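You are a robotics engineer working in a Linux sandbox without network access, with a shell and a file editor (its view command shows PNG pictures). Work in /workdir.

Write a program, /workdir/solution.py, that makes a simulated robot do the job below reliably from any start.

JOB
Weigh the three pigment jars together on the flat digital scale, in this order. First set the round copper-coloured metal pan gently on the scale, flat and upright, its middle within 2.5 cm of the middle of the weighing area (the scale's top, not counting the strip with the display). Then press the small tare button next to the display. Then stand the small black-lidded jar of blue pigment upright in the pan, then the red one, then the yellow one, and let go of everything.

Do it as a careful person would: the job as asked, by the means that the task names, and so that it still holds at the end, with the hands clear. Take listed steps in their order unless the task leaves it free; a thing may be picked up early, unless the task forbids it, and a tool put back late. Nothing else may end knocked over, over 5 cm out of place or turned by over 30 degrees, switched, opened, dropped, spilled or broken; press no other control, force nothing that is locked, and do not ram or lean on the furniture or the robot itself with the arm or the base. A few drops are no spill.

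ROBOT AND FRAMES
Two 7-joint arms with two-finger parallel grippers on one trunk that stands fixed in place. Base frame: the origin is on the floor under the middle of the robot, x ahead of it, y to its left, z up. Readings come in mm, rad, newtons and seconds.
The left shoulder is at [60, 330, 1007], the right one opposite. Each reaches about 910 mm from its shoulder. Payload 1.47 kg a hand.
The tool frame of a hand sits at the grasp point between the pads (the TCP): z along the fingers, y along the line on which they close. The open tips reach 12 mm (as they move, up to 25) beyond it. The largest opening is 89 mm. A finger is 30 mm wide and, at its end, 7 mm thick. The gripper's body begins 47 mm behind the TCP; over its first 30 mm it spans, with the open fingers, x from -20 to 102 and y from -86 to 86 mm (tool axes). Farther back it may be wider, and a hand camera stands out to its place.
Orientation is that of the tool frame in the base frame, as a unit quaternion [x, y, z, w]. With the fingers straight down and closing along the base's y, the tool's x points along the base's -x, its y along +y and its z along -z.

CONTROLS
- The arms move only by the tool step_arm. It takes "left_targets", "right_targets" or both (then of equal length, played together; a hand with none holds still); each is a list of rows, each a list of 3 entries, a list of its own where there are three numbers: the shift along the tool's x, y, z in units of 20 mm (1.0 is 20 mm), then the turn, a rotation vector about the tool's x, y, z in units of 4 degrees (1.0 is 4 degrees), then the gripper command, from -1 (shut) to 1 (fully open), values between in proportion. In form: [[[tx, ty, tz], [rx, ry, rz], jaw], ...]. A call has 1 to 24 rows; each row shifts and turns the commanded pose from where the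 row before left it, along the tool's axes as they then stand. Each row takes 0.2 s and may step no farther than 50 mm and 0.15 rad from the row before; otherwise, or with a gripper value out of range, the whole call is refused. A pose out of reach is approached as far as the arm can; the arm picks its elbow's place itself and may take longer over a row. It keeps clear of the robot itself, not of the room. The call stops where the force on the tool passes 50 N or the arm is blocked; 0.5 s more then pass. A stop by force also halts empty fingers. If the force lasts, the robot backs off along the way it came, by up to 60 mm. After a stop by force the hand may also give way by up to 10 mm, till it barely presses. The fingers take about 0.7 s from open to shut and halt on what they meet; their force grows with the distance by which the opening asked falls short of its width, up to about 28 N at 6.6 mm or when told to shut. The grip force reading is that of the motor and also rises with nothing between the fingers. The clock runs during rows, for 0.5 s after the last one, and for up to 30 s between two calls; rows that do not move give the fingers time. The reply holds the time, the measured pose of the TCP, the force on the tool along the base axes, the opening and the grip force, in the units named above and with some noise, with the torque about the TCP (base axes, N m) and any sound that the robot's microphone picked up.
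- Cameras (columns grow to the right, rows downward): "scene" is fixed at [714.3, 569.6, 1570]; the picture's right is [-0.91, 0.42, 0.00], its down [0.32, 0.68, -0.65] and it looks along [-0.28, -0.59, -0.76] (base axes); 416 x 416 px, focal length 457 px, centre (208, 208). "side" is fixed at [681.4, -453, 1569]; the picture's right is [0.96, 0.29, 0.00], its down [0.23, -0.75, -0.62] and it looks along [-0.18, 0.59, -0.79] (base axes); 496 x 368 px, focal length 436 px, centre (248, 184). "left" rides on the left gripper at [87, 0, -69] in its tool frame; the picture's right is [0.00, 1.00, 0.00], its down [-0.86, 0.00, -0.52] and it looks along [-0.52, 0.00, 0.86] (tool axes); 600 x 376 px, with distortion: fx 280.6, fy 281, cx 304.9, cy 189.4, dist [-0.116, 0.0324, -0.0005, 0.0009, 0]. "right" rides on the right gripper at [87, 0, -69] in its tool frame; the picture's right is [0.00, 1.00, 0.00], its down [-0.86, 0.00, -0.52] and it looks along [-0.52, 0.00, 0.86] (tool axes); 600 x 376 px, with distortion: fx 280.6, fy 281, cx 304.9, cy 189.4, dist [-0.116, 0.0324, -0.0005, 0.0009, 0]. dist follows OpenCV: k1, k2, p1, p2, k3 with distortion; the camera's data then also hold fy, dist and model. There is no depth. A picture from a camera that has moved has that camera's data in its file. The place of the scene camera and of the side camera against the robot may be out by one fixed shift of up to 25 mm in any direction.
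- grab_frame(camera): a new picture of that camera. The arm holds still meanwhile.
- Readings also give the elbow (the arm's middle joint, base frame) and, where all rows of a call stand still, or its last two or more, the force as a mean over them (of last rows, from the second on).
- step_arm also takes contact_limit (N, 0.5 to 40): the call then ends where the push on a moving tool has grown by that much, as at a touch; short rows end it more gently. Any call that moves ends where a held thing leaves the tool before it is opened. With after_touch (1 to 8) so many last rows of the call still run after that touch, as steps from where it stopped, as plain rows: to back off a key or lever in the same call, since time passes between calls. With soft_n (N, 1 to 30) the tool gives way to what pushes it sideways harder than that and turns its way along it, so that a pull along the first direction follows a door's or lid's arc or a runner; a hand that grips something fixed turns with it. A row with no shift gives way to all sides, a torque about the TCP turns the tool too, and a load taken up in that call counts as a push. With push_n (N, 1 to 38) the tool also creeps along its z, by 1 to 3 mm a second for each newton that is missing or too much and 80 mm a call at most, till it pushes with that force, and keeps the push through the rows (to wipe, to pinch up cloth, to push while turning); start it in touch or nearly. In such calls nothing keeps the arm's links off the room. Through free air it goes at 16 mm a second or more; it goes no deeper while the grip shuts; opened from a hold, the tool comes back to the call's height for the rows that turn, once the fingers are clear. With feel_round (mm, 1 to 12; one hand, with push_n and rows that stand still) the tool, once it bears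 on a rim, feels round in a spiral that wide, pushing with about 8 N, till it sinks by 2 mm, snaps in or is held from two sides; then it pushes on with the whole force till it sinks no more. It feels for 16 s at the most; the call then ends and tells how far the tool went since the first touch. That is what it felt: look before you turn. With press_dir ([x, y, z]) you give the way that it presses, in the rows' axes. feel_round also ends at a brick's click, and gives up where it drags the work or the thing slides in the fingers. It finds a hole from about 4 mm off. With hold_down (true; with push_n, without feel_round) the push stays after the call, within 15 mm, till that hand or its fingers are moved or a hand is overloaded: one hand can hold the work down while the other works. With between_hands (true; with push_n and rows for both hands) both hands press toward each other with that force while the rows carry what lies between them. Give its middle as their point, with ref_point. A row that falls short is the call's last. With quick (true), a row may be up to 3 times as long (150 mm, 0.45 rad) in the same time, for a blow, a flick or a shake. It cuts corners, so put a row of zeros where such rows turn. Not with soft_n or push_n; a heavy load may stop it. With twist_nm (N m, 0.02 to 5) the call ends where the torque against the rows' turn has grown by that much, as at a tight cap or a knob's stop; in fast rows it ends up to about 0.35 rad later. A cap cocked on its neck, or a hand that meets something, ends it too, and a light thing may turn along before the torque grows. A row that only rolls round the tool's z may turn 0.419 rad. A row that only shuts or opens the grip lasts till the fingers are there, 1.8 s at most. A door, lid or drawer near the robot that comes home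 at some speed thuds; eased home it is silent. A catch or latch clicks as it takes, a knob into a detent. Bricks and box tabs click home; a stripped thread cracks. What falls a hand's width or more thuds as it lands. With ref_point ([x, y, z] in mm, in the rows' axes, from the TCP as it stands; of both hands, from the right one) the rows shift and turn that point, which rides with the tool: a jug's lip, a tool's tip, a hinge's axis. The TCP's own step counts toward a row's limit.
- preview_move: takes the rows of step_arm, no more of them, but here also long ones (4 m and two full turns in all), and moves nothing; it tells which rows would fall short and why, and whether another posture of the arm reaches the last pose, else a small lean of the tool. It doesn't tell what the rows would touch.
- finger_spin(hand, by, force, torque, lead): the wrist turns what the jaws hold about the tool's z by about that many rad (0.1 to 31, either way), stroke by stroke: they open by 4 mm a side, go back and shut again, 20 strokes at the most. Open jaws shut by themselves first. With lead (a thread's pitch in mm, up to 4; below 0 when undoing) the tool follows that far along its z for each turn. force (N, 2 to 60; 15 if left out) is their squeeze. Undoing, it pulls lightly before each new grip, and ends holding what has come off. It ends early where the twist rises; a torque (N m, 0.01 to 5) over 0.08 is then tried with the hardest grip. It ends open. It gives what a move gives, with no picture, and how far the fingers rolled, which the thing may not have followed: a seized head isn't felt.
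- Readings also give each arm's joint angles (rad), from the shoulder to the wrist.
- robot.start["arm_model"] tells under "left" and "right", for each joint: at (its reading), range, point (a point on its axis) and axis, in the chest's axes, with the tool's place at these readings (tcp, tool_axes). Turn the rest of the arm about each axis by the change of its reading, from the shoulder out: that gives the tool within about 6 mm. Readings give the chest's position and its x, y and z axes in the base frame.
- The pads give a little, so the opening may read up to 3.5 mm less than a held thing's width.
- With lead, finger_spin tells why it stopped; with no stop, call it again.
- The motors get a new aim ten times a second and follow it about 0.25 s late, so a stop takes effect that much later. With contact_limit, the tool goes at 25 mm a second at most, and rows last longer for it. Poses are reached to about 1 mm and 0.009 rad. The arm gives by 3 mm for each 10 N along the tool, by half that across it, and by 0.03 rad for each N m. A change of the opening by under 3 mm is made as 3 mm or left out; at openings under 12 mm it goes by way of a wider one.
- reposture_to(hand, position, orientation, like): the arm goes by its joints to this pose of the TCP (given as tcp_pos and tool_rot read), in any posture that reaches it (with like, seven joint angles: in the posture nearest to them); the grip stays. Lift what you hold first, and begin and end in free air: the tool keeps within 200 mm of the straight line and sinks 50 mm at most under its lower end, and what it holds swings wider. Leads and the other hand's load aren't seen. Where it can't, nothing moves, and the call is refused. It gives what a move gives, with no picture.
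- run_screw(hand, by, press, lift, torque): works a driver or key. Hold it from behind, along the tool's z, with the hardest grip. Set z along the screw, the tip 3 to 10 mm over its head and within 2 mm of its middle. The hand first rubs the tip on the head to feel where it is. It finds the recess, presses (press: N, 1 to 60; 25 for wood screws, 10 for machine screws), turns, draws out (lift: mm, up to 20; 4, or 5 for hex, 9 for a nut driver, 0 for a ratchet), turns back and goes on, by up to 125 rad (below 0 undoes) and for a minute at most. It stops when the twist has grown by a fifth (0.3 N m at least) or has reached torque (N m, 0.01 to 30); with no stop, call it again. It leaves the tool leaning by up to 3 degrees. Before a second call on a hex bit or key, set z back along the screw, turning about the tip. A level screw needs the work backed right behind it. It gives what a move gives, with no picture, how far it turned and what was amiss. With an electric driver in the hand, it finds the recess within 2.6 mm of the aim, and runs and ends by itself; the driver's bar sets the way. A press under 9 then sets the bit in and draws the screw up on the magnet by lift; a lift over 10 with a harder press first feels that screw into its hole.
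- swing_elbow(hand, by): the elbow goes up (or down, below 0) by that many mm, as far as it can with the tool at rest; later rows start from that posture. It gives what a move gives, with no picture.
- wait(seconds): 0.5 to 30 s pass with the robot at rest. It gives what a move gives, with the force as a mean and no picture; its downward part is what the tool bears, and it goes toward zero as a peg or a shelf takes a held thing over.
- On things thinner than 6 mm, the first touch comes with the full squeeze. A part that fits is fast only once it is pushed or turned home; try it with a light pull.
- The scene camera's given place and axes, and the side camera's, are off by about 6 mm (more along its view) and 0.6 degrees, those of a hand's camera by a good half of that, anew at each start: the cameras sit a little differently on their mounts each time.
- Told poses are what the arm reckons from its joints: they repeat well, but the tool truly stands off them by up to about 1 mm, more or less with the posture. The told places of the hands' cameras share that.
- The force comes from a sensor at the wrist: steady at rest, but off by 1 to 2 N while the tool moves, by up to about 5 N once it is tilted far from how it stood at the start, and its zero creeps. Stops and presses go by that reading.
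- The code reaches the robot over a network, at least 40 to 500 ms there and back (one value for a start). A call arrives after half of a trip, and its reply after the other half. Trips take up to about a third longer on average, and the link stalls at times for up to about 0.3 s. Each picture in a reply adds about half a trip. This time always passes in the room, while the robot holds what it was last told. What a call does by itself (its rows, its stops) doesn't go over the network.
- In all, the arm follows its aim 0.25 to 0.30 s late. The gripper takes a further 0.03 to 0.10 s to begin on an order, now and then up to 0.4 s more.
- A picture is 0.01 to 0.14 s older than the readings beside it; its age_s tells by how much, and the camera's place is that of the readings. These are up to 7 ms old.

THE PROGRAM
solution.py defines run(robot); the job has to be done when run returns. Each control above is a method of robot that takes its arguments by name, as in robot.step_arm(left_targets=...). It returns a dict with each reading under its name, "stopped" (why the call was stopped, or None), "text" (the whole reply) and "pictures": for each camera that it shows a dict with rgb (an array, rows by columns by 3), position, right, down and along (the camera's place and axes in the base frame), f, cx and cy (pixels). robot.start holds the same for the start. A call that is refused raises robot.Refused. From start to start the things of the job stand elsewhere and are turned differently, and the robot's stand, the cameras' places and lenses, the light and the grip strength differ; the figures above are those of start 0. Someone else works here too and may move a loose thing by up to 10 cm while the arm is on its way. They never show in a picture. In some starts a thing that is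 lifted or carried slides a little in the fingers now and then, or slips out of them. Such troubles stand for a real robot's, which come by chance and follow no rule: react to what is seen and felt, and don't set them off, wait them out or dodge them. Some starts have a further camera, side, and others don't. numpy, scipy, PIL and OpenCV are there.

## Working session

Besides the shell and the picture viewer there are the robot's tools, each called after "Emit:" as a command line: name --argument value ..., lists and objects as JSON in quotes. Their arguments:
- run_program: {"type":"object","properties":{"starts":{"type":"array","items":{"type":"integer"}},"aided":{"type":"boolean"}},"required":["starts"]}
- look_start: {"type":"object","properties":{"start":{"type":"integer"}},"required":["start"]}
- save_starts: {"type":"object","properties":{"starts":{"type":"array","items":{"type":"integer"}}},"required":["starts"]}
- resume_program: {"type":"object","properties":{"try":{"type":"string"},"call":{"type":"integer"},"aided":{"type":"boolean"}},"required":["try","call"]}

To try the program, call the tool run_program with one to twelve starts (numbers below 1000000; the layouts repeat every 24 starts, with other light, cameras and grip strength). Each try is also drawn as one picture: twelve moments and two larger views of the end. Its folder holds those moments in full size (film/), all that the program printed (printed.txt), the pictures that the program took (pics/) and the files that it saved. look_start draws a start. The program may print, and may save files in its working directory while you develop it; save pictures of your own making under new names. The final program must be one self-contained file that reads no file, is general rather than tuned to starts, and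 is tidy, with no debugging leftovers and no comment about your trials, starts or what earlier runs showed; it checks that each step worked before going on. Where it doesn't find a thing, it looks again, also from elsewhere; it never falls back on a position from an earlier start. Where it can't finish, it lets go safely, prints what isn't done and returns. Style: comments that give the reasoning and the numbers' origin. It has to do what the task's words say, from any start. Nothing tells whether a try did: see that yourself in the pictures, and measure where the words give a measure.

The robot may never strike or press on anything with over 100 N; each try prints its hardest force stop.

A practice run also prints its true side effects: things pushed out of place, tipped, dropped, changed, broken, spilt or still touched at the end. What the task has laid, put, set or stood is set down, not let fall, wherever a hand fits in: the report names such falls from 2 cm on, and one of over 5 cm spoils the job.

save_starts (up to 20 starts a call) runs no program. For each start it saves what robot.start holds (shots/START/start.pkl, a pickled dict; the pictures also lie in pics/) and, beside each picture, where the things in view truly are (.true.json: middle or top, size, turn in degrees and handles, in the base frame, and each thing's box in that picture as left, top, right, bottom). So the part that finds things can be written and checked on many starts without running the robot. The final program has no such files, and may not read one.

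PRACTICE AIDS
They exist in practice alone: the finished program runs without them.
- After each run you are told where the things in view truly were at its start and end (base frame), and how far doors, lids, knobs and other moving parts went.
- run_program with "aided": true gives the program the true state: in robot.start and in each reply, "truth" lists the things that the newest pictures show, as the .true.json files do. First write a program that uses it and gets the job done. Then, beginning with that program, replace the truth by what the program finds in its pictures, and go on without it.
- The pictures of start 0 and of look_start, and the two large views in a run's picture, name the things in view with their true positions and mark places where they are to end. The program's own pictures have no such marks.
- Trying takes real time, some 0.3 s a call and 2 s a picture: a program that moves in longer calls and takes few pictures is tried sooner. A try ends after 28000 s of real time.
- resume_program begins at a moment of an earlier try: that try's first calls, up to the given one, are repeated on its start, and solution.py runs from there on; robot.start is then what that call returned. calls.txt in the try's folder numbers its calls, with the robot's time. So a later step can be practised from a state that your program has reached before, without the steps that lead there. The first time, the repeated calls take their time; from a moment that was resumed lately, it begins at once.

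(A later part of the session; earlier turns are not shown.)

```bash
cd /workdir/dev; cat parts/2_vision.py
```

```text
# ---------------------------------------------------------------------------------------
# Pictures
# ---------------------------------------------------------------------------------------
CAMERA_PLACE = np.array([87.0, 0.0, -69.0])     # in the tool frame, from the robot's data
CAMERA_AXES = np.array([[0, 1, 0], [-0.855, 0, -0.518], [-0.518, 0, 0.855]]).T
# A finger's thickness by distance from its tip: 7 mm is given, the rest is from pictures.
FINGER_PROFILE = ((0, 7), (17, 7), (19, 13), (36, 14), (46, 24), (60, 34), (80, 42))
FINGER_HALF_WIDTH = 15.0


def tip_reach(opening):
    """How far the tips stand beyond the TCP: they swing on an arc from 25 (shut) to 12 mm."""
    return np.interp(opening, [30, 56, 70, 89], [25, 22, 19, 12])


class Camera:
    """What is learnt about a hand camera in this run."""

    def __init__(self):
        self.mount = np.zeros(6)    # shift and rotation vector (rad) off its told place
        self.gain = np.ones(3)      # makes grey things grey and the table's green value 110


class View:
    """One picture of a hand camera, with the means to look up places in it."""

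    def __init__(self, picture, camera, opening):
        self.camera = camera
        self.rgb = np.asarray(picture["rgb"], np.float32)
        self.told_place = np.asarray(picture["position"], float)
        self.told_axes = np.array([picture[k] for k in ("right", "down", "along")], float).T
        self.focal = np.array([picture["f"], picture.get("fy", picture["f"])])
        self.centre = np.array([picture["cx"], picture["cy"]])
        self.dist = np.asarray(picture.get("dist", np.zeros(5)), float)
        self.clear = self.beside_fingers(opening)
        self.layers = None

    @property
    def eye(self):
        return self.told_place + self.told_axes @ self.camera.mount[:3]

    @property
    def axes(self):
        return self.told_axes @ cv2.Rodrigues(self.camera.mount[3:])[0]

    def through_lens(self, points):
        """Pixels of points given in the camera's axes; those behind it land far outside."""
        depth = np.maximum(points[..., 2], 1e-3)
        x, y = np.clip(points[..., 0] / depth, -4, 4), np.clip(points[..., 1] / depth, -4, 4)
        k1, k2, p1, p2, k3 = self.dist
        r2 = x * x + y * y
        radial = 1 + r2 * (k1 + r2 * (k2 + r2 * k3))
        bent = np.stack([x * radial + 2 * p1 * x * y + p2 * (r2 + 2 * x * x),
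                         y * radial + 2 * p2 * x * y + p1 * (r2 + 2 * y * y)], -1)
        return bent * self.focal + self.centre

    def project(self, points):
        return self.through_lens((points - self.eye) @ self.axes)

    def rays(self, pixels):
        """Directions, in the camera's axes, in which these pixels look."""
        bent = (np.reshape(pixels, (-1, 1, 2)) - self.centre) / self.focal
        flat = cv2.undistortPointsIter(bent, np.eye(3), self.dist, None, None, (3, 30, 1e-6))
        return np.c_[flat[:, 0], np.ones(len(flat))]

    def at_height(self, directions, z):
        """Where lines of sight (base axes) meet the level z."""
        eye = self.eye
        return eye + directions * (z - eye[2]) / np.minimum(directions[..., 2:], -1e-3)

    def beside_fingers(self, opening):
        """1 where the hand's own fingers leave the view free, allowing for the mount's error."""
        mask = np.ones(self.rgb.shape[:2], np.float32)
        slack, width = 3.0, FINGER_HALF_WIDTH + 4
        for side, piece in product((-1, 1), zip(FINGER_PROFILE, FINGER_PROFILE[1:])):
            corners = np.array([[x, side * (opening / 2 + y), tip_reach(opening) + slack - back]
                                for back, thick in piece
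                                for x in (-width, width) for y in (-slack, thick + 2 * slack)])
            pixels = self.through_lens((corners - CAMERA_PLACE) @ CAMERA_AXES)
            cv2.fillConvexPoly(mask, cv2.convexHull(pixels.astype(np.int32)), 0)
        return mask

    def layer(self, name):
        """How much (0 to 1) each pixel looks like a material, or "tone" for finding edges.

        Log ratios of the channels hardly change with shade. In pictures of these things,
        (red/green, green/blue) lies near (0, 0) for lids, scale and bowl, between (0.2, 0.25)
        and (0.4, 0.85) for the wood, to the red side of that for copper, beyond 0.7 in the
        first for red pigment, and over 1 or under -0.2 in the second for yellow and blue.
        """
        if self.layers is None:
            log = np.log(cv2.GaussianBlur(self.rgb, (0, 0), 0.8) * np.float32(self.camera.gain) + 8)
            u, v = log[..., 0] - log[..., 1], log[..., 1] - log[..., 2]
            redness = u - 0.35 * v
            blue = ramp(0.5 * u - v, 0.15, 0.3) * (1 - ramp(u, 0.25, 0.4))
            copper = ramp(redness, 0.2, 0.3) * (1 - blue)
            yellow = ramp(v - 1.5 * u, 0.35, 0.6) * ramp(u, -0.05, 0.05)
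            warm = ramp(u + v, 0.25, 0.45)
            grey = (1 - warm) * (1 - blue) * (1 - copper)
            self.layers = {"blue": blue, "yellow": yellow, "red": ramp(redness, 0.45, 0.7),
                           "copper": copper, "grey": grey,
                           "white": grey * ramp(log[..., 1], np.log(90), np.log(130)),
                           "wood": warm * (1 - copper) * (1 - yellow),
                           "tone": np.dstack([log.mean(2), u, 0.7 * v])}
        return self.layers[name]

    def sample(self, name, points):
        """A material's share at these points, and whether (1 or 0) each is in view."""
        pixels = self.project(points)
        seen = pick(self.clear, pixels) > 0.99
        return pick(self.layer(name), pixels) * seen, seen.astype(np.float32)


def pick(image, pixels):
    """The image's values at these (column, row) places, zero outside it."""
    if pixels.size == 0:
        return np.zeros(pixels.shape[:-1] + image.shape[2:], np.float32)
    grid = np.float32(pixels).reshape(len(pixels), -1, 2)
    return cv2.remap(image, grid, None, cv2.INTER_LINEAR).reshape(pixels.shape[:-1] + image.shape[2:])


def matched_marks(views):
    """For each pair of views, the rays to the paint spots and grain that both of them show."""
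    sift = cv2.SIFT_create(1000, contrastThreshold=0.015, enable_precise_upscale=True)
    marks = []
    for view in views:
        grey = view.rgb @ np.float32([0.1, 0.4, 0.5])      # paint stands out from wood in blue
        grey = np.uint8(np.clip(grey * 100 / max(np.median(grey), 1), 0, 255))
        points, looks = sift.detectAndCompute(grey, np.uint8(view.clear))
        if len(points) > 1:
            marks.append((view, view.rays([p.pt for p in points]), looks))
    pairs = []
    for (one, rays, looks), (other, other_rays, other_looks) in combinations(marks, 2):
        matches = np.array([(best.queryIdx, best.trainIdx)
                            for best, second in cv2.BFMatcher().knnMatch(looks, other_looks, 2)
                            if best.distance < 0.8 * second.distance])     # Lowe's ratio test
        if len(matches):
            pairs.append((one, rays[matches[:, 0]], other, other_rays[matches[:, 1]]))
    return pairs


def calibrate(views):
    """Find the cameras' mounts and colour casts; return the table's height and marks on it.

    A mark on the table must land on the same spot from every view. As the hands turn and
    tilt between the views, that settles both the mounts and the height.
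    """
    pairs = matched_marks(views)
    if not pairs:
        raise Trouble("the pictures show no table")
    cameras = list(dict.fromkeys(view.camera for view in views))
    usual = np.array([3, 3, 5, 0.005, 0.005, 0.005])       # the mounts' stated errors

    def landings(z):
        return np.hstack([[one.at_height(rays @ one.axes.T, z),
                           other.at_height(other_rays @ other.axes.T, z)]
                          for one, rays, other, other_rays in pairs])

    def misses(z):
        return np.subtract(*landings(z))[:, :2]

    def residuals(guess, kept):
        for camera, mount in zip(cameras, guess[1:].reshape(-1, 6)):
            camera.mount = mount * usual
        return np.r_[misses(guess[0])[kept].ravel(), 2 * guess[1:]]

    lowest = min(view.eye[2] for view in views)
    height = max(np.arange(lowest - 700, lowest - 100, 4),
                 key=lambda z: np.sum(level_length(misses(z)) < 12))
    guess = np.r_[height, np.zeros(6 * len(cameras))]
    for gate in (20, 5, 2.5):       # from what the told mounts allow to two or three pixels
        kept = level_length(misses(guess[0])) < gate
        if kept.sum() < 60:
            raise Trouble("too few marks on the table agree between the pictures")
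        guess = least_squares(residuals, guess, loss="soft_l1", args=(kept,)).x
        residuals(guess, kept)
    marks = landings(guess[0])[0][kept]
    for camera in cameras:
        balance_colours(camera, [view for view in views if view.camera is camera], marks)
    return guess[0], marks


def balance_colours(camera, views, marks):
    """Among the marks most is wood; what is far less warm is scale, bowl and lids: grey."""
    low, high = np.percentile(marks, [2, 98], axis=0)
    points = np.random.default_rng(0).uniform(low, high, (20000, 3))
    colours = np.vstack([pick(view.rgb, pixels)[pick(view.clear, pixels) > 0.99]
                         for view in views for pixels in [view.project(points)]]) + 4
    warmth = np.log(colours[:, 0] / colours[:, 2])
    greys = colours[warmth < max(np.median(warmth) - 0.55, np.percentile(warmth, 3))]
    camera.gain = np.median(greys[:, 1:2] / greys, axis=0) * 114 / np.median(colours[:, 1])


# ---------------------------------------------------------------------------------------
# Finding things: roughly by their colours on a map, then exactly by their edges
# ---------------------------------------------------------------------------------------
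CELL = 3.0      # of the maps, which cover all that the arms can reach ahead of the robot
MAP = np.stack(np.meshgrid(np.arange(120, 1000, CELL), np.arange(-850, 850, CELL), [0.0],
                           indexing="ij"), -1)[:, :, 0]


def material_map(views, material, z):
    """A material's mean share at level z. What lies at that level is sharp, the rest smeared."""
    share, seen = np.sum([view.sample(material, MAP + z * UP) for view in views], axis=0)
    return share / (seen + 0.1)


def on_map(places):
    """The (column, row) of places on a map."""
    return (places - MAP[0, 0])[..., 1::-1] / CELL


def table_top(views, height, marks):
    """A map that is 1 among the marks on the wood. Colour alone won't do: the floor is brown too."""
    cells = on_map(marks)
    cells = cells[pick(material_map(views, "wood", height), cells) > 0.6]
    return cv2.fillConvexPoly(np.zeros(MAP.shape[:2], np.float32), cv2.convexHull(np.int32(cells)), 1)


def patch_contrast(shares, distance, band, depth=np.inf):
    """Mean share inside an outline, to this depth, less that in a band around it, all over the map.

    distance gives the signed distance of points from the outline."""
    steps = np.arange(-55, 56) * CELL       # room for the scale, the largest thing
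    apart = distance(np.stack(np.meshgrid(steps, steps, [0.0], indexing="ij"), -1)[:, :, 0])
    inside, around = (apart < -1) & (apart > -1 - depth), (apart > 2) & (apart < 2 + band)
    return cv2.filter2D(shares, -1, inside / inside.sum() - around / around.sum())


def peaks(scores, least, count, apart=15.0):
    """The best local maxima over the map, at least so far apart, as places at height 0."""
    found = np.argwhere((scores >= least) & (scores == maximum_filter(scores, 2 * int(apart / CELL) + 1)))
    return [MAP[i, j] for i, j in sorted(found, key=lambda at: -scores[tuple(at)])[:count]]


def discs(shares, radius, least, count=1, where=1.0, depth=np.inf):
    contrast = patch_contrast(shares, lambda p: level_length(p) - radius, 12, depth)
    return peaks(where * contrast, least, count)


PROFILE = np.arange(-30, 30.1, 0.5)     # pixels across an edge that are searched


def edge_profiles(view, thing, steps, others):
    """Across each visible edge: the picture's edge strength, and the pixels moved per step."""
    points, directions = thing.edges(view.eye)
    pixels = view.project(thing.world(points))
    along = view.project(thing.world(points + 0.5 * directions)) - pixels
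    across = along[:, ::-1] * [1, -1] / (np.linalg.norm(along, axis=1, keepdims=True) + 1e-9)
    shifts = np.stack([np.sum((view.project(thing.moved(0.05 * step).world(points)) - pixels)
                              * across, axis=1) / 0.05 for step in steps], axis=1)
    line = pixels[:, None] + PROFILE[:, None] * across[:, None]
    before, after = line - across[:, None], line + across[:, None]
    usable = pick(view.clear, before) * pick(view.clear, after) > 0.99
    step = np.linalg.norm(pick(view.layer("tone"), after) - pick(view.layer("tone"), before), axis=2)
    strength = usable * step / (step + 0.2)     # levels off, so no single glare decides
    shown = usable[:, len(PROFILE) // 2] & unhidden(thing.world(points), view.eye, others)
    return strength[shown], shifts[shown]


def climb(score, count, rounds=7, tries=300):
    """Cross-entropy search for the best `count` numbers, each expected within about +-1."""
    random = np.random.default_rng(0)
    best, spread = np.zeros(count), np.eye(count)
    for done in range(rounds):
        trials = random.multivariate_normal(best, spread, tries)
        trials[0] = best
        elite = trials[np.argsort(-score(trials, 0.55 ** done))[:tries // 8]]
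        best, spread = elite.mean(axis=0), 0.8 * np.cov(elite.T) + 0.2 * spread
    return best


def fit_edges(views, thing, steps, others=()):
    """Move a thing onto the pictures' edges; return it and the share of its edges that show.

    Each row of steps (as for Thing.moved) is a way in which the thing may well be off."""
    support = 0.0
    for window in (None, 4.0, 2.5, 2.0):        # a wide search, then ever nearer edges (pixels)
        strength, shifts = (np.vstack(part) for part in
                            zip(*[edge_profiles(view, thing, steps, others) for view in views]))
        if len(strength) < 15:
            return thing, 0.0
        if window is None:
            amounts = strongest_overlay(strength, shifts)
        else:
            amounts, support = nearest_overlay(strength, shifts, window)
        thing = thing.moved(amounts @ steps)
    return thing, support


def strongest_overlay(strength, shifts):
    """The amounts of each step that gather most edge strength, searched from blurred to sharp."""
    def score(trials, width):
        blurred = gaussian_filter1d(strength, 1 + 0.6 * width * np.linalg.norm(shifts, axis=1).mean())
        at = np.rint((trials @ shifts.T - PROFILE[0]) / (PROFILE[1] - PROFILE[0])).astype(int)
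        return blurred[np.arange(len(shifts)), np.clip(at, 0, len(PROFILE) - 1)].mean(axis=1)

    return climb(score, shifts.shape[1])


def nearest_overlay(strength, shifts, window):
    """Robust least squares onto the strongest edge within the window, and the share that agrees."""
    near = strength * (np.abs(PROFILE) <= window)
    top = near.max(axis=1)
    crest = np.maximum(near - 0.9 * top[:, None], 0) + 1e-9
    offsets = crest @ PROFILE / crest.sum(axis=1)
    real = ramp(top, 0.25, 0.45)        # wood grain and noise stay under about 0.35
    amounts = np.zeros(shifts.shape[1])
    for tolerance in (window, window / 2, 1.0):
        weighted = shifts.T * real / (1 + ((offsets - shifts @ amounts) / tolerance) ** 2)
        amounts = np.linalg.solve(weighted @ shifts + 2 * np.eye(len(amounts)), weighted @ offsets)
    return amounts, np.mean(real * (np.abs(offsets - shifts @ amounts) < 1.75))


def freedoms(x=0.0, y=0.0, z=0.0, about_x=0.0, about_y=0.0, about_z=0.0, axes=np.eye(3)):
    """Steps for fit_edges: so far along and about each of these axes."""
    sizes = np.array([x, y, z, about_x, about_y, about_z])
    return (np.kron(np.eye(2), axes.T) * sizes[:, None])[sizes > 0]


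def best_fit(fits, least):
    thing, support = max(fits, key=lambda fit: fit[1], default=(None, 0.0))
    return thing if support > least else None


def find_scale(views, table, pans, earlier):
    """A grey rectangle; with the pan on it, it is also sought under that, turned as last seen."""
    grey = material_map(views, "grey", table + SCALE_H)
    yaws = np.arange(-90, 90, 10)
    scores = [patch_contrast(grey, lambda p, yaw=yaw: (np.abs(p @ turned(yaw))[..., :2]
                                                      - SCALE_HALF).max(axis=-1), 15)
              for yaw in yaws]
    best_yaws = np.float32(yaws[np.argmax(scores, axis=0)])
    # The bowl is grey too, and the outline is the same both ways round: the edges decide.
    guesses = [Thing("scale", place + table * UP, turned(pick(best_yaws, on_map(place[None]))[0] + half))
               for place in peaks(np.max(scores, axis=0), 0.3, 3, apart=60) for half in (0, 180)]
    for pan in pans if earlier else []:
        shift = (pan.foot - earlier.world(WEIGHING_MIDDLE)) * [1, 1, 0]
        guesses += [earlier, Thing("scale", earlier.foot + shift, earlier.axes)]
    return best_fit([fit_edges(views, guess, freedoms(5, 5, about_z=4), pans) for guess in guesses], 0.5)


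def find_bowl(views, table, scale):
    radius, height = ROUND["bowl"]
    white = material_map(views, "white", table + height)
    white[scale.distance(MAP + table * UP) <= 0] = 0        # its steel can glare white
    return [Thing("bowl", place + table * UP) for place in discs(white, radius - 2, 0.35)]


def find_tin(views, table, wood):
    """The blue tin, and a brush in each direction in which the wood behind is hidden."""
    # Its inside is too dark to look blue, so it also counts that no wood shows through it.
    blue = cv2.blur(material_map(views, "blue", table + 10), (25, 25))
    solid = 1 - np.max([material_map(views, "wood", table + h) for h in (5, 60, 120)], axis=0)
    shape = patch_contrast(solid ** 2, lambda p: level_length(p) - TIN_R, 12)
    for place in peaks(shape * ramp(blue, 0.1, 0.3), 0.2, 1):
        tin, _ = fit_edges(views, Thing("tin", place + table * UP), freedoms(8, 8))
        found = [tin]
        for yaw in np.arange(0.0, 360.0, 10.0):
            brush = Thing("brush", tin.world((TIN_R - 6) * heading(yaw) + TIN_H * UP),
                          turned(yaw, BRUSH_LEAN))
            points = brush.world(np.linspace(20, 90, 15)[:, None] * UP)
            shown = expected = 0.0
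            for view in views:
                backed = pick(wood, on_map(view.at_height(points - view.eye, table))) > 0.5
                share, seen = view.sample("wood", points)
                shown, expected = shown + share @ backed, expected + seen @ backed
            if shown <= 0.6 * expected:     # holds too where no view can tell
                found.append(brush)
        return found
    return []


def find_pan(views, table):
    """Its rim is a copper ring, whatever is in it; it may stand on the table, the scale or both."""
    fits = [fit_edges(views, Thing("pan", place + z * UP), freedoms(5, 5, 6, 4, 4))
            for z in (table, table + SCALE_H)
            for place in discs(material_map(views, "copper", z + PAN_H), PAN_R, 0.1, 2, depth=12)]
    return best_fit(fits, 0.55)


def lid_share(views, jar, others):
    """How much of the lid's top looks grey."""
    points = jar.world(np.vstack([r * heading(np.arange(0, 360, 30)) for r in (10, 20)]) + JAR_H * UP)
    return mean_share(views, "grey", lambda eye: points, others)


def side_share(views, jar, material, low, high, others):
    """How much of the jar's side between these heights looks like the material."""
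    def side(eye):
        out = LID_R * heading(facing_angles(jar.local(eye), JAR_R, np.linspace(-0.8, 0.8, 9)))
        return jar.world((out[:, None] + np.linspace(low, high, 6)[:, None] * UP).reshape(-1, 3))

    return mean_share(views, material, side, others)


def pigment_share(views, jar, colour, others):
    """The label covers up to about half of it, and from above the glass mirrors the table."""
    return side_share(views, jar, colour, 5, PIGMENT_TOP - 2, others)


def is_plausible(views, jar, others):
    """It is not inside another thing, nor end for end, with pigment showing in the lid's place."""
    return (all(other.distance(jar.middle) > JAR_R - 8 for other in others)
            and all(side_share(views, jar, colour, LID_FOOT + 2, JAR_H - 2, others) < 0.2 for colour in JARS))


def mean_share(views, material, points_for, others):
    total = count = 0.0
    for view in views:
        points = points_for(view.eye)
        free = unhidden(points, view.eye, others)
        share, seen = view.sample(material, points)
        total, count = total + share @ free, count + seen @ free
    return total / (count + 1)


def find_standing_jars(views, levels, where, others):
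    """All upright jars, whatever their colour, on any of these levels.

    A lid is grey from every view; cubing the share dims what is so only from some."""
    fits = [fit_edges(views, Thing(JARS[0], place + z * UP), freedoms(4, 4, 1), others) for z in levels
            for place in discs(material_map(views, "grey", z + JAR_H) ** 3, LID_R, 0.15, 10, where)]
    jars = []
    for jar, support in sorted(fits, key=lambda fit: -fit[1]):
        if (support > 0.65 and lid_share(views, jar, others) > 0.6 and is_plausible(views, jar, others)
                and all(level_length(jar.foot - other.foot) > JAR_R for other in jars)):
            jars.append(jar)
    return jars


def find_fallen_jar(views, colour, levels, where, others):
    """A jar that leans, lies or stands on its lid: each is tried on each spot of its colour."""
    core = PIGMENT_TOP / 2 * UP
    attitudes = ((45, 8, freedoms(5, 5, 4, 10, 10, 10)), (90, 12, freedoms(7, 7, 1, about_z=12)),
                 (180, 1, freedoms(7, 7, 1)))
    fits = []
    for z, (lean, directions, steps) in product(levels, attitudes):
        z -= min((np.array([[JAR_R, 0, 0], [LID_R, 0, JAR_H]]) - core) @ turned(0, lean)[2])
        for place, yaw in product(discs(material_map(views, colour, z), JAR_R, 0.1, 3, where),
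                                  np.linspace(0, 360, directions, endpoint=False)):
            axes = turned(yaw, lean)
            guess = Thing(colour, place + z * UP - axes @ core, axes)
            fits.append(fit_edges(views, guess, steps, others))
    # A fallen jar shows over 0.85 of its edges; the best of so many wrong guesses up to 0.7.
    return best_fit([(jar, support) for jar, support in fits
                     if support > 0.72 and pigment_share(views, jar, colour, others) > 0.15
                     and is_plausible(views, jar, others)], 0)


def digit_count(view, scale):
    """How many digits the display shows, or None where it cannot be made out."""
    step = 0.5
    down, across = (np.arange(-half + 3, half - 3, step) for half in DISPLAY_HALF)
    points = np.stack(np.meshgrid(down, across, [0.0], indexing="ij"), -1)[:, :, 0]
    pixels = view.project(scale.world(DISPLAY + points))
    light = cv2.GaussianBlur(pick(view.rgb, pixels).mean(axis=2), (0, 0), 1) + 1
    paper = cv2.morphologyEx(light, cv2.MORPH_CLOSE, np.ones((21, 21)))    # wider than a digit
    ink = (1 - light / paper).max(axis=0)
    # Strokes take about 0.8 of the light, less in a glare; the picture's grain takes up to 0.15.
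    if pick(view.clear, pixels).min() < 0.99 or ink.max() < 0.4:
        return None
    width = step * np.ptp(np.flatnonzero(ink > 0.22))
    return round((width - 18.5) / 10.3)     # "0 g" is 29 mm wide, "900 g" 49.5 mm
```

```bash
cd /workdir/dev; cat parts/3_arm.py
```

```text
# ---------------------------------------------------------------------------------------
# The arms. A pose is [x, y, z, yaw, tilt, roll]: with all angles zero the fingers point
# down and the camera is on the side away from the robot; tilt swings the fingertips toward
# the camera's side (which lifts the camera and adds reach), roll swings them to the left.
# ---------------------------------------------------------------------------------------
WIDE_OPEN = 89.0
ROW_SHIFT, ROW_TURN, MOST_ROWS = 20.0, 4.0, 24      # step_arm's units and its limit
# (mm, degrees) for each row of 0.2 s; the limits are 50 mm and 8.6 degrees.
BRISK, STEADY, SLOW, CREEP = (36.0, 7.0), (22.0, 5.0), (5.0, 2.0), (1.5, 1.0)
FINGERS_DOWN = np.diag([1.0, -1.0, -1.0])


def tool_axes(poses):
    angles = np.asarray(poses)[..., 3:] * [1, -1, 1]
    turns = Rotation.from_euler("ZYX", angles.reshape(-1, 3), degrees=True).as_matrix()
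    return (turns @ FINGERS_DOWN).reshape(angles.shape[:-1] + (3, 3))


def raised(poses, by):
    return np.asarray(poses) + np.multiply.outer(by, [0, 0, 1.0, 0, 0, 0])


def into_tool(thing, pose):
    """The thing as the tool at this pose has it, in the tool's frame."""
    axes = tool_axes(pose)
    return Thing(thing.kind, (thing.foot - pose[:3]) @ axes, axes.T @ thing.axes)


def out_of_tool(held, pose):
    axes = tool_axes(pose)
    return Thing(held.kind, pose[:3] + axes @ held.foot, axes @ held.axes)


def landing_pose(held, spot, yaw, lying):
    """The pose, at this yaw, with which the held thing stands upright on the spot, or lies there."""
    up, foot = held.axes[:, 2], held.foot
    if lying:
        up = np.cross(up, [0, np.copysign(1, -up[0]), 0])
        foot = held.middle - JAR_R * up
    pose = np.r_[spot, yaw, np.degrees([np.arctan2(up[0], -up[2]), 0])]
    if held.kind == "pan":      # its wall, and with it the fingers, are not upright
        pose[4:] = np.degrees([np.arcsin(up[0]), np.arctan2(-up[1], -up[2])])
    pose[:3] -= tool_axes(pose) @ foot
    return pose


def leg_lengths(corners, pace):
    """How many rows each leg between these poses takes."""
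    legs = np.diff(corners, axis=0)
    return np.maximum(np.linalg.norm(legs[:, :3], axis=1) / pace[0],
                      np.linalg.norm(legs[:, 3:], axis=1) / pace[1])


def hand_balls(opening):
    """Balls [x, y, z, radius] in the tool's frame that make up the hand, from its given sizes."""
    balls = [(*CAMERA_PLACE, 23), (62, 0, -100, 18),            # camera and its bracket
             (-45, 0, -105, 30), (0, 0, -130, 48), (0, 0, -165, 52), (0, 0, -205, 50),
             (0, 0, -247, 55)]
    for side in (-1, 1):
        balls += [(0, side * (opening / 2 + 22), -64, 20), (0, side * 22, -70, 22),
                  (0, side * 28, -98, 38)]
        for back in (3.5, 13, 24, 34, 46, 58):
            r = np.interp(back, *np.transpose(FINGER_PROFILE)) / 2
            balls += [(x * max(FINGER_HALF_WIDTH - r, 0), side * (opening / 2 + r),
                       tip_reach(opening) - back, r) for x in (-1, 0, 1)]
    return np.unique(balls, axis=0)


def load_balls(held):
    """Points (balls of no size) round a held thing's foot, waist and top, in the tool's frame."""
    radius, height = ROUND[held.kind]
    ring = radius * heading(np.linspace(0, 360, 8 + int(radius / 4), endpoint=False))
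    points = held.world(np.vstack([ring[::3] / 2, ring, ring + UP * height / 2, ring + UP * height]))
    return np.c_[points, np.zeros(len(points))]


def clearance(poses, balls, distance):
    """Least room between the balls, carried by the tool, and the surroundings, for each pose."""
    centres = poses[..., None, :3] + balls[:, :3] @ np.swapaxes(tool_axes(poses), -1, -2)
    return (distance(centres) - balls[:, 3]).min(axis=-1)


def crowding(room, least, ample):
    """A cost: 0 with ample room, 1 with the least that will do, and forbidding below that."""
    return ramp(-room, -ample, -least) ** 2 + FORBIDDEN * (room < least)


FORBIDDEN = 1000.0


# For each way: the strain and the centres of the arm's balls at each step, the joints at the end.
Rehearsal = namedtuple("Rehearsal", "strain links joints")


class Link:
    """The robot and its latest readings."""

    def __init__(self, robot):
        self.robot = robot
        self.readings = robot.start

    def call(self, control, **arguments):
        try:
            reply = getattr(self.robot, control)(**arguments)
        except self.robot.Refused as refusal:
            raise Trouble(f"the robot refused {control}: {refusal}") from refusal
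        self.readings = {**self.readings, **reply}
        return reply


class Arm:
    """One arm with its hand and camera: readings, plain moves and a model of its joints."""

    def __init__(self, link, side):
        self.link, self.side = link, side
        self.outward = 1.0 if side == "left" else -1.0
        self.camera = Camera()
        self.jaw = 1.0
        self.held = None        # the thing in the fingers, in the tool's frame
        self.foreseen = {}      # stands in for the readings in a copy that is used for planning
        self.model = {k: np.array(v, float) for k, v in link.readings["arm_model"][side].items()}
        shoulder, elbow, wrist = self.model["point"][[0, 3, 4]]
        self.full_span = np.linalg.norm(elbow - shoulder) + np.linalg.norm(wrist - elbow)
        self.shoulder = self.chain(self.read("joint angles")[None])[2][0, 0]

    def read(self, name):
        return np.array(self.foreseen.get(name, self.link.readings[f"{self.side}_{name}"]), float)

    @property
    def opening(self):
        return float(self.read("finger_gap"))

    @property
    def pace(self):
        return STEADY if self.held else BRISK

    @property
    def pose(self):
        """The yaw is counted as the last joint is wound, so that turning never crosses its stop."""
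        place = self.read("tcp_pos")
        turn = Rotation.from_quat(self.read("tool_rot")) * Rotation.from_matrix(FINGERS_DOWN)
        yaw, pitch, roll = turn.as_euler("ZYX", degrees=True)
        sense = -np.sign(self.model["axis"][6] @ self.model["tool_axes"][2])
        wound = self.facing(place) + sense * np.degrees(self.read("joint angles")[6])
        return np.r_[place, wound + wrap(yaw - wound), -pitch, roll]

    def facing(self, place):
        """The yaw at which the last joint is near its middle when the hand is at this place."""
        return bearing(place[..., :3] - self.shoulder)

    def stretch(self, places):
        """A rough cost for working at these places: with the fingers down, the arm reaches 720 mm."""
        return crowding(720 - level_length(places - self.shoulder), 0, 100)

    def unwound(self, pose):
        """The same pose with its yaw within half a turn of that."""
        facing = self.facing(pose)
        return np.r_[pose[:3], facing + wrap(pose[3] - facing), pose[4:]]

    def aloft(self, height):
        """The pose above the hand at this height or more; a stretched arm has to draw in for it."""
        pose = self.pose
        pose[2] = max(pose[2], height)
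        poses = pose - np.outer(np.arange(0, 121, 15), np.r_[heading(self.facing(pose)), 0, 0, 0])
        strain = self.rehearse(np.linspace(self.pose, poses, 5, axis=1)).strain
        return poses[np.argmax(strain[:, -1] < FORBIDDEN)]

    def view(self, reply):
        return View(reply["pictures"][self.side], self.camera, self.opening)

    def look(self):
        return self.view(self.link.call("grab_frame", camera=self.side))

    def rows(self, poses):
        poses = np.vstack([self.pose, *poses])
        axes = tool_axes(poses)
        shifts = np.einsum("nji,nj->ni", axes[:-1], np.diff(poses[:, :3], axis=0))
        turns = Rotation.from_matrix(np.swapaxes(axes[:-1], 1, 2) @ axes[1:]).as_rotvec(degrees=True)
        return [[(shift / ROW_SHIFT).tolist(), (turn / ROW_TURN).tolist(), self.jaw]
                for shift, turn in zip(shifts, turns)]

    def step(self, rows, **options):
        return self.link.call("step_arm", **{f"{self.side}_targets": rows}, **options)["stopped"]

    def drive(self, corners, pace, **options):
        """Go through these poses in straight legs; return why the robot stopped, if it did."""
        corners = np.vstack([self.pose, *corners])
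        poses = [pose for a, b, rows in zip(corners, corners[1:], leg_lengths(corners, pace))
                 for pose in np.linspace(a, b, int(np.ceil(rows)) + 1)[1:]]
        for first in range(0, len(poses), MOST_ROWS - 1):
            piece = poses[first:first + MOST_ROWS - 1]
            stopped = self.step(self.rows(piece + piece[-1:]), **options)   # one row to settle
            if stopped:
                return stopped
        return None

    def go(self, corners, pace, **options):
        """Like drive, where nothing should be met and the last pose has to be reached."""
        stopped = self.drive(corners, pace, **options)
        short = np.linalg.norm(self.pose[:3] - corners[-1][:3])
        if stopped or short > 8:        # the robot is good to 1 or 2 mm where it can reach
            raise Trouble(f"the {self.side} hand ended {short:.0f} mm off its aim ({stopped})")

    def set_opening(self, opening):
        self.jaw = 2 * opening / WIDE_OPEN - 1
        self.step([[[0, 0, 0], [0, 0, 0], self.jaw]] * 2)

    def steady_force(self):
        """The upward force on the hand at rest, where the sensor is at its best."""
        self.link.call("wait", seconds=0.5)
        return self.read("contact_force")[2]

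    def chain(self, joints):
        """For each row of joint angles: the TCP, the tool's axes, the joints' points and axes."""
        turn = np.tile(np.transpose(self.link.readings["chest axes"]), (len(joints), 1, 1))
        shift = np.array(self.link.readings["chest position"])
        points, axes = [], []
        for point, axis, angles in zip(self.model["point"], self.model["axis"],
                                       (joints - self.model["at"]).T):
            points.append(turn @ point + shift)
            axes.append(turn @ axis)
            turn = turn @ Rotation.from_rotvec(angles[:, None] * axis).as_matrix()
            shift = points[-1] - turn @ point
        return (turn @ self.model["tcp"] + shift, turn @ self.model["tool_axes"].T,
                np.stack(points, axis=1), np.stack(axes, axis=1))

    def rehearse(self, ways):
        """Follow many ways (way, step, pose) on the model.

        The robot spends its spare joint on moving the joints least, those near a stop above all."""
        joints = np.tile(self.read("joint angles"), (len(ways), 1))
        tcp, tool, points, axes = self.chain(joints)
        strains, balls = [], []
        for poses in np.swapaxes(ways, 0, 1):
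            wanted = tool_axes(poses)
            for _ in range(3):      # Newton steps, in metres and radians
                error = np.c_[(poses[:, :3] - tcp) / 1000,
                              np.cross(tool, wanted, axis=1).sum(axis=2) / 2]
                slopes = np.concatenate([np.cross(axes, tcp[:, None] - points) / 1000, axes], axis=2)
                willing = slopes * np.clip(self.leeway(joints) / 0.6, 0.05, 1)[..., None] ** 2
                damped = np.swapaxes(slopes, 1, 2) @ willing + 1e-5 * np.eye(6)
                change = willing @ np.linalg.solve(damped, error[..., None])
                joints = joints + np.clip(change[..., 0], -0.4, 0.4)
                tcp, tool, points, axes = self.chain(joints)
            missed = np.linalg.norm(poses[:, :3] - tcp, axis=1) > 2
            strains.append(self.strain(joints, points) + FORBIDDEN * missed)
            balls.append(arm_balls(points, axes))
        return Rehearsal(np.stack(strains, axis=1), np.stack(balls, axis=1), joints)

    def after(self, way, opening, held=None):
        """A copy of the arm as it will be at the end of this way, to plan on from there."""
        later = copy(self)
        later.held = held
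        later.foreseen = {"tcp_pos": way[-1][:3], "finger_gap": opening,
                          "tool_rot": Rotation.from_matrix(tool_axes(way[-1])).as_quat(),
                          "joint angles": self.rehearse(np.array([way])).joints[0]}
        return later

    def leeway(self, joints):
        low, high = self.model["range"].T
        return np.minimum(joints - low, high - joints)

    def strain(self, joints, points):
        """A cost for being near full stretch, tightly folded, a joint's stop or a straight wrist."""
        span = np.linalg.norm(points[:, 4] - points[:, 0], axis=1)
        return (crowding(self.full_span - span, 9, 50) + crowding(span, 200, 300)
                + crowding(self.leeway(joints).min(axis=1), 0.06, 0.5)
                + crowding(joints[:, 5], 0.2, 0.6))     # at 0 the elbow would swing round


ARM_RADIUS = 55.0       # the links are about 100 mm thick


def arm_balls(points, axes):
    """Centres of balls along the upper arm and forearm; elbow and wrist bulge along their axes."""
    shoulder, elbow, wrist = points[:, 0], points[:, 3], points[:, 4]
    return np.stack([shoulder + (elbow - shoulder) * share for share in (0.6, 0.8)]
                    + [elbow + (wrist - elbow) * share for share in np.linspace(0, 1, 9)]
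                    + [place + side * axes[:, joint] for side in (-55, 55) for place, joint in
                       ((elbow, 3), (wrist, 5), (0.8 * wrist + 0.2 * elbow, 5))], axis=1)
```

```bash
cd /workdir/dev; cat parts/4_plan.py
```

```text
# ---------------------------------------------------------------------------------------
# The table as a whole, and plans for moving over it
# ---------------------------------------------------------------------------------------
FLAT = 6.0      # the lean that a fit may show of a thing that stands flat


def called(kind):
    return f"{kind} jar" if kind in JARS else kind


class Bench:
    """What stands on the table, as last seen."""

    def __init__(self, views):
        self.table, marks = calibrate(views)
        self.top = table_top(views, self.table, marks)
        self.things = {}        # the scale, the pan and the jars, by name, unless in a hand
        self.earlier = {}       # the same before the last survey, with what that has missed
        self.clutter = []       # all else, which only has to be kept clear of
        self.wood = None        # a map of the bare table

    def __getitem__(self, kind):
        if kind not in self.things:
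            raise Trouble(f"the {called(kind)} is not to be seen")
        return self.things[kind]

    def note(self, thing):
        if thing is not None:
            self.things[thing.kind] = thing

    def only(self, *kinds):
        return [thing for kind, thing in self.things.items() if kind in kinds]

    def without(self, kind):
        rest = copy(self)
        rest.things = {name: thing for name, thing in self.things.items() if name != kind}
        return rest

    def all_but(self, *kinds):
        return self.clutter + [thing for kind, thing in self.things.items() if kind not in kinds]

    def apart(self, points, but=()):
        """How far the points are from the nearest thing."""
        return np.min([thing.distance(points) for thing in self.all_but(*but)], axis=0)

    def room(self, points, but=()):
        """How far the points are from the nearest thing or the table."""
        return np.minimum(self.apart(points, but), points[..., 2] - self.table)

    def over_pan(self, place):
        return any(level_length(place - pan.foot) < PAN_INNER_R for pan in self.only("pan"))

    def jars_in_pan(self):
        return [jar for jar in self.only(*JARS) if self.over_pan(jar.middle)]

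    def stands_in_pan(self, kind):
        return any(jar.kind == kind and jar.lean < FLAT for jar in self.jars_in_pan())

    def ground(self, place):
        """The height of what is under a place: the pan's floor, the scale or the table."""
        if self.over_pan(place):
            return self["pan"].foot[2] + PAN_FLOOR
        return self.table + SCALE_H * any(np.all(np.abs(scale.local(place)[:2]) < SCALE_HALF)
                                          for scale in self.only("scale"))

    def settled(self, thing):
        """What is seen to stand or lie about flat on the ground does so exactly."""
        ground, middle = self.ground(thing.middle), thing.middle
        if thing.lean < FLAT and abs(thing.foot[2] - ground) < 6:
            return Thing(thing.kind, [*middle[:2], ground])
        if thing.lean > 180 - FLAT and abs(thing.foot[2] - JAR_H - ground) < 6:
            return Thing(thing.kind, [*middle[:2], ground + JAR_H], turned(0, 180))
        if abs(thing.lean - 90) < FLAT and abs(middle[2] - JAR_R - ground) < 6:
            return lying_jar(thing.kind, [*middle[:2], ground], bearing(thing.axes[:, 2]))
        return thing

    def stood_at(self, kind, place):
        return kind in self.earlier and level_length(self.earlier[kind].foot - place) < 15

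    def take_stock(self, views):
        """Find everything afresh in the pictures of a survey."""
        self.earlier, self.things = {**self.earlier, **self.things}, {}
        self.wood = material_map(views, "wood", self.table) * self.top
        self.clutter = find_tin(views, self.table, self.wood)
        pan = find_pan(views, self.table)
        self.note(find_scale(views, self.table, [pan] if pan else [], self.earlier.get("scale")))
        self.note(pan and self.settled(pan))
        self.clutter += find_bowl(views, self.table, self["scale"])
        screens = [self["pan"]] + self.clutter[:1]
        levels = [self.table, self.table + SCALE_H + PAN_FLOOR / 2]     # or scale and pan's floor
        where = cv2.dilate(self.top, np.ones((41, 41)))     # marks may end 60 mm short of the edge
        jars = find_standing_jars(views, levels, where, screens)
        # The pan can hide a jar's pigment, so it also counts where each colour stood before.
        scores = np.reshape([[pigment_share(views, jar, colour, screens) + 0.2 * self.stood_at(colour, jar.foot)
                              for colour in JARS] for jar in jars], (-1, len(JARS)))
        for jar, colour in zip(*linear_sum_assignment(scores, maximize=True)):
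            if scores[jar, colour] > 0.04 or len(jars) == len(JARS):
                self.note(self.settled(Thing(JARS[colour], jars[jar].foot)))
        for colour in JARS:
            if colour not in self.things:
                jar = find_fallen_jar(views, colour, levels, where, screens + self.only(*JARS))
                self.note(jar and self.settled(jar))

    def free_spots(self, thing, arm):
        """Bare places on the table near a thing, with room for it and a hand, in the arm's reach."""
        radius, places = ROUND[thing.kind][0], MAP + self.table * UP
        # Paint spots are blurred away; what is left is the table's edge and things of any kind.
        bare = CELL * cv2.distanceTransform(np.uint8(cv2.blur(self.wood, (13, 13)) > 0.45), cv2.DIST_L2, 5)
        costs = (crowding(bare - radius, 20, 80) + crowding(self.apart(places, [thing.kind]) - radius, 25, 90)
                 + arm.stretch(places) + level_length(places - thing.foot) / 600)
        spots = []
        while len(spots) < 4 and costs.min() < FORBIDDEN:
            spots.append(places[np.unravel_index(np.argmin(costs), costs.shape)])
            costs[level_length(places - spots[-1]) < 60] = FORBIDDEN
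        return spots


def lying_jar(colour, spot, yaw):
    """A jar on its side with its middle over the spot and its lid toward yaw."""
    return Thing(colour, np.asarray(spot) + JAR_R * UP - JAR_H / 2 * heading(yaw), turned(yaw, 90))


HOVER = 65.0        # above a grasp: the open fingertips are then clear of the thing's top
LIFT = 22.0         # loads travel this low, so that one that slips out comes to no harm
SLIDE = 45.0        # how far a load can slide down the pads before it leaves them
JAR_GRIP = 50.0     # the pads then hold the glass, and the hand stays above the pan's rim
# The pan is too wide for the hand, so its wall is pinched, with the fingers along its taper
# and deep enough for the pads to bear its tipping moment (0.8 N m).
PINCH_R, PINCH_HEIGHT, PINCH_ROLL = 85.0, 42.0, 8.0
YAWS = np.arange(0.0, 360.0, 10.0)


def jaw_room(bench, kind, place):
    """The opening with which to come to a thing or leave it; in the pan, 7 mm a side must do."""
    return 40.0 if kind == "pan" else 2 * JAR_R + 14 if bench.over_pan(place) else WIDE_OPEN


def grasps(thing):
    """Groups of grasp poses; those of a group all give the hand the same hold on the thing."""
    if thing.kind == "pan":
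        return [[np.r_[thing.world(turned(yaw) @ [0, -side * PINCH_R, PINCH_HEIGHT]), yaw, 0, side * PINCH_ROLL]
                 for yaw in YAWS] for side in (-1, 1)]
    if not FLAT <= thing.lean <= 180 - FLAT:        # it stands, on its foot or on its lid
        place = thing.middle + (JAR_GRIP - JAR_H / 2) * UP
        return [[np.r_[place, yaw, tilt, 0] for yaw in YAWS] for tilt in range(0, 61, 10)]
    # A fallen jar is gripped across; 6 mm over its axis, so that the tips miss the ground.
    place, yaw = thing.world(42 * UP) + 6 * UP, bearing(thing.axes[:, 2])
    return [[np.r_[place, yaw + half, tilt, 0]] for half in (0, 180) for tilt in range(-30, 61, 10)]


def best_pose(bench, arm, poses, opening, but=(), yaw=None, extra=0.0):
    """The cost and index of the pose that is easiest to come down to, and that pose unwound.

    but names things that the hand is to touch; near yaw, the hand has least to turn."""
    poses = np.array([arm.unwound(pose) for pose in poses])
    descent = raised(poses[:, None], np.linspace(0, 170, 11))      # from over the brushes
    room = clearance(descent, hand_balls(opening), partial(bench.room, but=but)).min(axis=1)
    costs = (extra + crowding(room, 2, 30) + np.abs(poses[:, 4]) / 60
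             + np.abs(poses[:, 3] - (arm.facing(poses) if yaw is None else yaw)) / 400)
    hopeful = np.flatnonzero(costs < FORBIDDEN)
    if len(hopeful):
        ways = np.concatenate([np.linspace(arm.pose, raised(poses[hopeful], HOVER + LIFT), 10, axis=1),
                               poses[hopeful, None]], axis=1)
        strain, links, _ = arm.rehearse(ways)
        costs[hopeful] += strain[:, -2:].max(axis=1) + arm_crowding(bench, links[:, -1])
    best = np.argmin(costs)
    return costs[best], best, poses[best]


def arm_crowding(bench, links):
    """The elbow is foreseen to a few degrees only, hence the wide berth."""
    return crowding(bench.room(links).min(axis=-1) - ARM_RADIUS, 5, 60)


def best_landing(bench, arm, held, spots, lying, yaw=None):
    """The cost, the spot and the pose for setting a held thing on one of the spots; early ones are preferred."""
    poses = [landing_pose(held, spot, turn, lying) for spot in spots for turn in YAWS]
    cost, best, pose = best_pose(bench, arm, poses, jaw_room(bench, held.kind, spots[0]), [held.kind],
                                 yaw, np.repeat(0.15 * np.arange(len(spots)), len(YAWS)))
    return cost, spots[best // len(YAWS)], pose


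def carry_way(bench, arm, spot, lying):
    """The way on which the arm takes its load over the spot."""
    cost, _, landing = best_landing(bench, arm, arm.held, [spot], lying, arm.pose[3])
    if cost >= FORBIDDEN:
        raise Trouble(f"the {called(arm.held.kind)} cannot be set down as it is held")
    return best_way(bench, arm, raised(landing, LIFT))


Move = namedtuple("Move", "cost arm thing grasp spot lying")
EASY = 2.5      # the cost of two tight places; under it, a second grasp is not worth its risk


def moves_to(bench, arms, thing, spots, lying=False):
    """For each arm and each hold, the easiest grasp for taking the thing to one of the spots."""
    moves = []
    for arm, group in product(arms if spots else [], grasps(thing)):
        cost, spot, landing = best_landing(bench, arm, into_tool(thing, group[0]), spots, lying)
        if cost < FORBIDDEN:
            more, _, grasp = best_pose(bench, arm, group, jaw_room(bench, thing.kind, thing.middle),
                                       [thing.kind], landing[3])
            moves.append(Move(cost + more, arm, thing, grasp, spot, lying))
    return moves


def first_feasible(bench, moves):
    """The cheapest move for which there is a way to the thing and then on with it, or None."""
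    for cost, arm, thing, grasp, spot, lying in sorted(moves, key=lambda move: move.cost):
        if cost >= FORBIDDEN:
            break
        opening = jaw_room(bench, thing.kind, thing.middle)
        try:
            way = best_way(bench, arm.after([arm.pose], opening), raised(grasp, HOVER))
            loaded = arm.after([*way, grasp, raised(grasp, LIFT)], opening, into_tool(thing, grasp))
            carry_way(bench.without(thing.kind), loaded, spot, lying)
        except Trouble:
            continue
        return Move(cost, arm, thing, grasp, spot, lying)
    return None


def next_move(bench, arms, thing, spots):
    """The move to one of the spots, else to a stop on the table from which that is easy, or None.

    So one arm brings nearer what the other cannot reach, and a fallen jar is stood up. If
    the hand cannot tilt so far, as in the pan or for a jar on its lid, that is first laid down."""
    moves = moves_to(bench, arms, thing, spots)
    if move := first_feasible(bench, [move for move in moves if move.cost < EASY]):
        return move
    stops = bench.free_spots(thing, nearest(arms, spots[0]))
    for stop in stops:
        onward = min([FORBIDDEN] + [move.cost for move in moves_to(bench, arms, Thing(thing.kind, stop), spots)])
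        moves += [move._replace(cost=move.cost + onward + 0.5) for move in moves_to(bench, arms, thing, [stop])]
    move = first_feasible(bench, moves)
    if not move and thing.lean > 45:
        move = first_feasible(bench, moves_to(bench, arms, thing, stops, lying=True))
    return move


def nearest(arms, place):
    return min(arms, key=lambda arm: level_length(place - arm.shoulder))


def best_way(bench, arm, goal):
    """Poses that lead to the goal, or as near above it as leaves the hand and its load room.

    Straight and curved tracks are each raised over what is in their way. An empty hand likes
    them high. A load is kept low, yet it must pass everything even if it slides down the
    pads meanwhile; for that reason too it never comes down here, but only by touch."""
    start, hand = arm.pose, hand_balls(arm.opening)
    shares = np.linspace(0, 1, int(leg_lengths([start, goal], arm.pace)[0]) + 3)
    bow = np.sin(np.pi * shares)
    aside = np.r_[np.cross(UP, goal[:3] - start[:3]), 0, 0, 0]
    lifts = np.r_[0:160:8, 160:320:30]
    # A pan that slides tips out of the pinch unless the scale is close enough to prop it up.
    props = ["scale"] if arm.held and arm.held.kind == "pan" else []
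    ways = []
    for bulge in (0.0, -0.15, 0.15, -0.35, 0.35):
        track = start + np.outer(shares, goal - start) + np.outer(bulge * bow, aside)
        tiers = raised(track[:, None], lifts[:-1])
        blocked = clearance(tiers, hand, bench.room) < 14
        if arm.held:
            load = load_balls(arm.held)
            blocked |= clearance(tiers, load, bench.room) < 14
            blocked |= clearance(raised(tiers, 10 - SLIDE), load, partial(bench.apart, but=props)) < 14
        needed = maximum_filter((blocked * lifts[1:]).max(axis=1), 3)
        ways += [raised(track, np.maximum(needed, arch * bow)) for arch in (0, 70, 160)]
    ways = np.array(ways)
    if arm.held:
        ways[..., 2] = np.maximum.accumulate(ways[..., 2], axis=1)
    strain, links, _ = arm.rehearse(ways)
    costs = (strain + arm_crowding(bench, links))[:, 1:].sum(axis=1)
    if costs.min() >= FORBIDDEN:
        raise Trouble(f"the {arm.side} arm has no free way")
    costs = costs / len(shares) + np.linalg.norm(np.diff(ways[..., :3], axis=1), axis=2).sum(axis=1) / 1000
    if arm.held:
        costs += (ways[..., 2].mean(axis=1) + ways[:, -1, 2]) / 100
    else:
        costs += crowding(clearance(ways, hand, bench.room), 0, 120).mean(axis=1)
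    return ways[np.argmin(costs)]


JAR_RING = 41.0     # three jars this far from the pan's middle leave 15 mm between them


def jar_spots(middle, taken, first):
    """Spots round the pan's middle for the jars still to come, as far apart as can be.

    In an empty pan the first lies at that bearing. There are none if the jars do not fit."""
    ring = middle + JAR_RING * heading(first + np.arange(0, 360, 5))
    if not taken:
        return list(ring[::len(ring) // len(JARS)])

    def least_gap(spots):
        return min(level_length(a - b) - 2 * JAR_R for i, a in enumerate(spots) for b in (*taken, *spots[:i]))

    spots = max(combinations(ring, len(JARS) - len(taken)), key=least_gap)
    return list(spots) if least_gap(spots) > 3 else []
```

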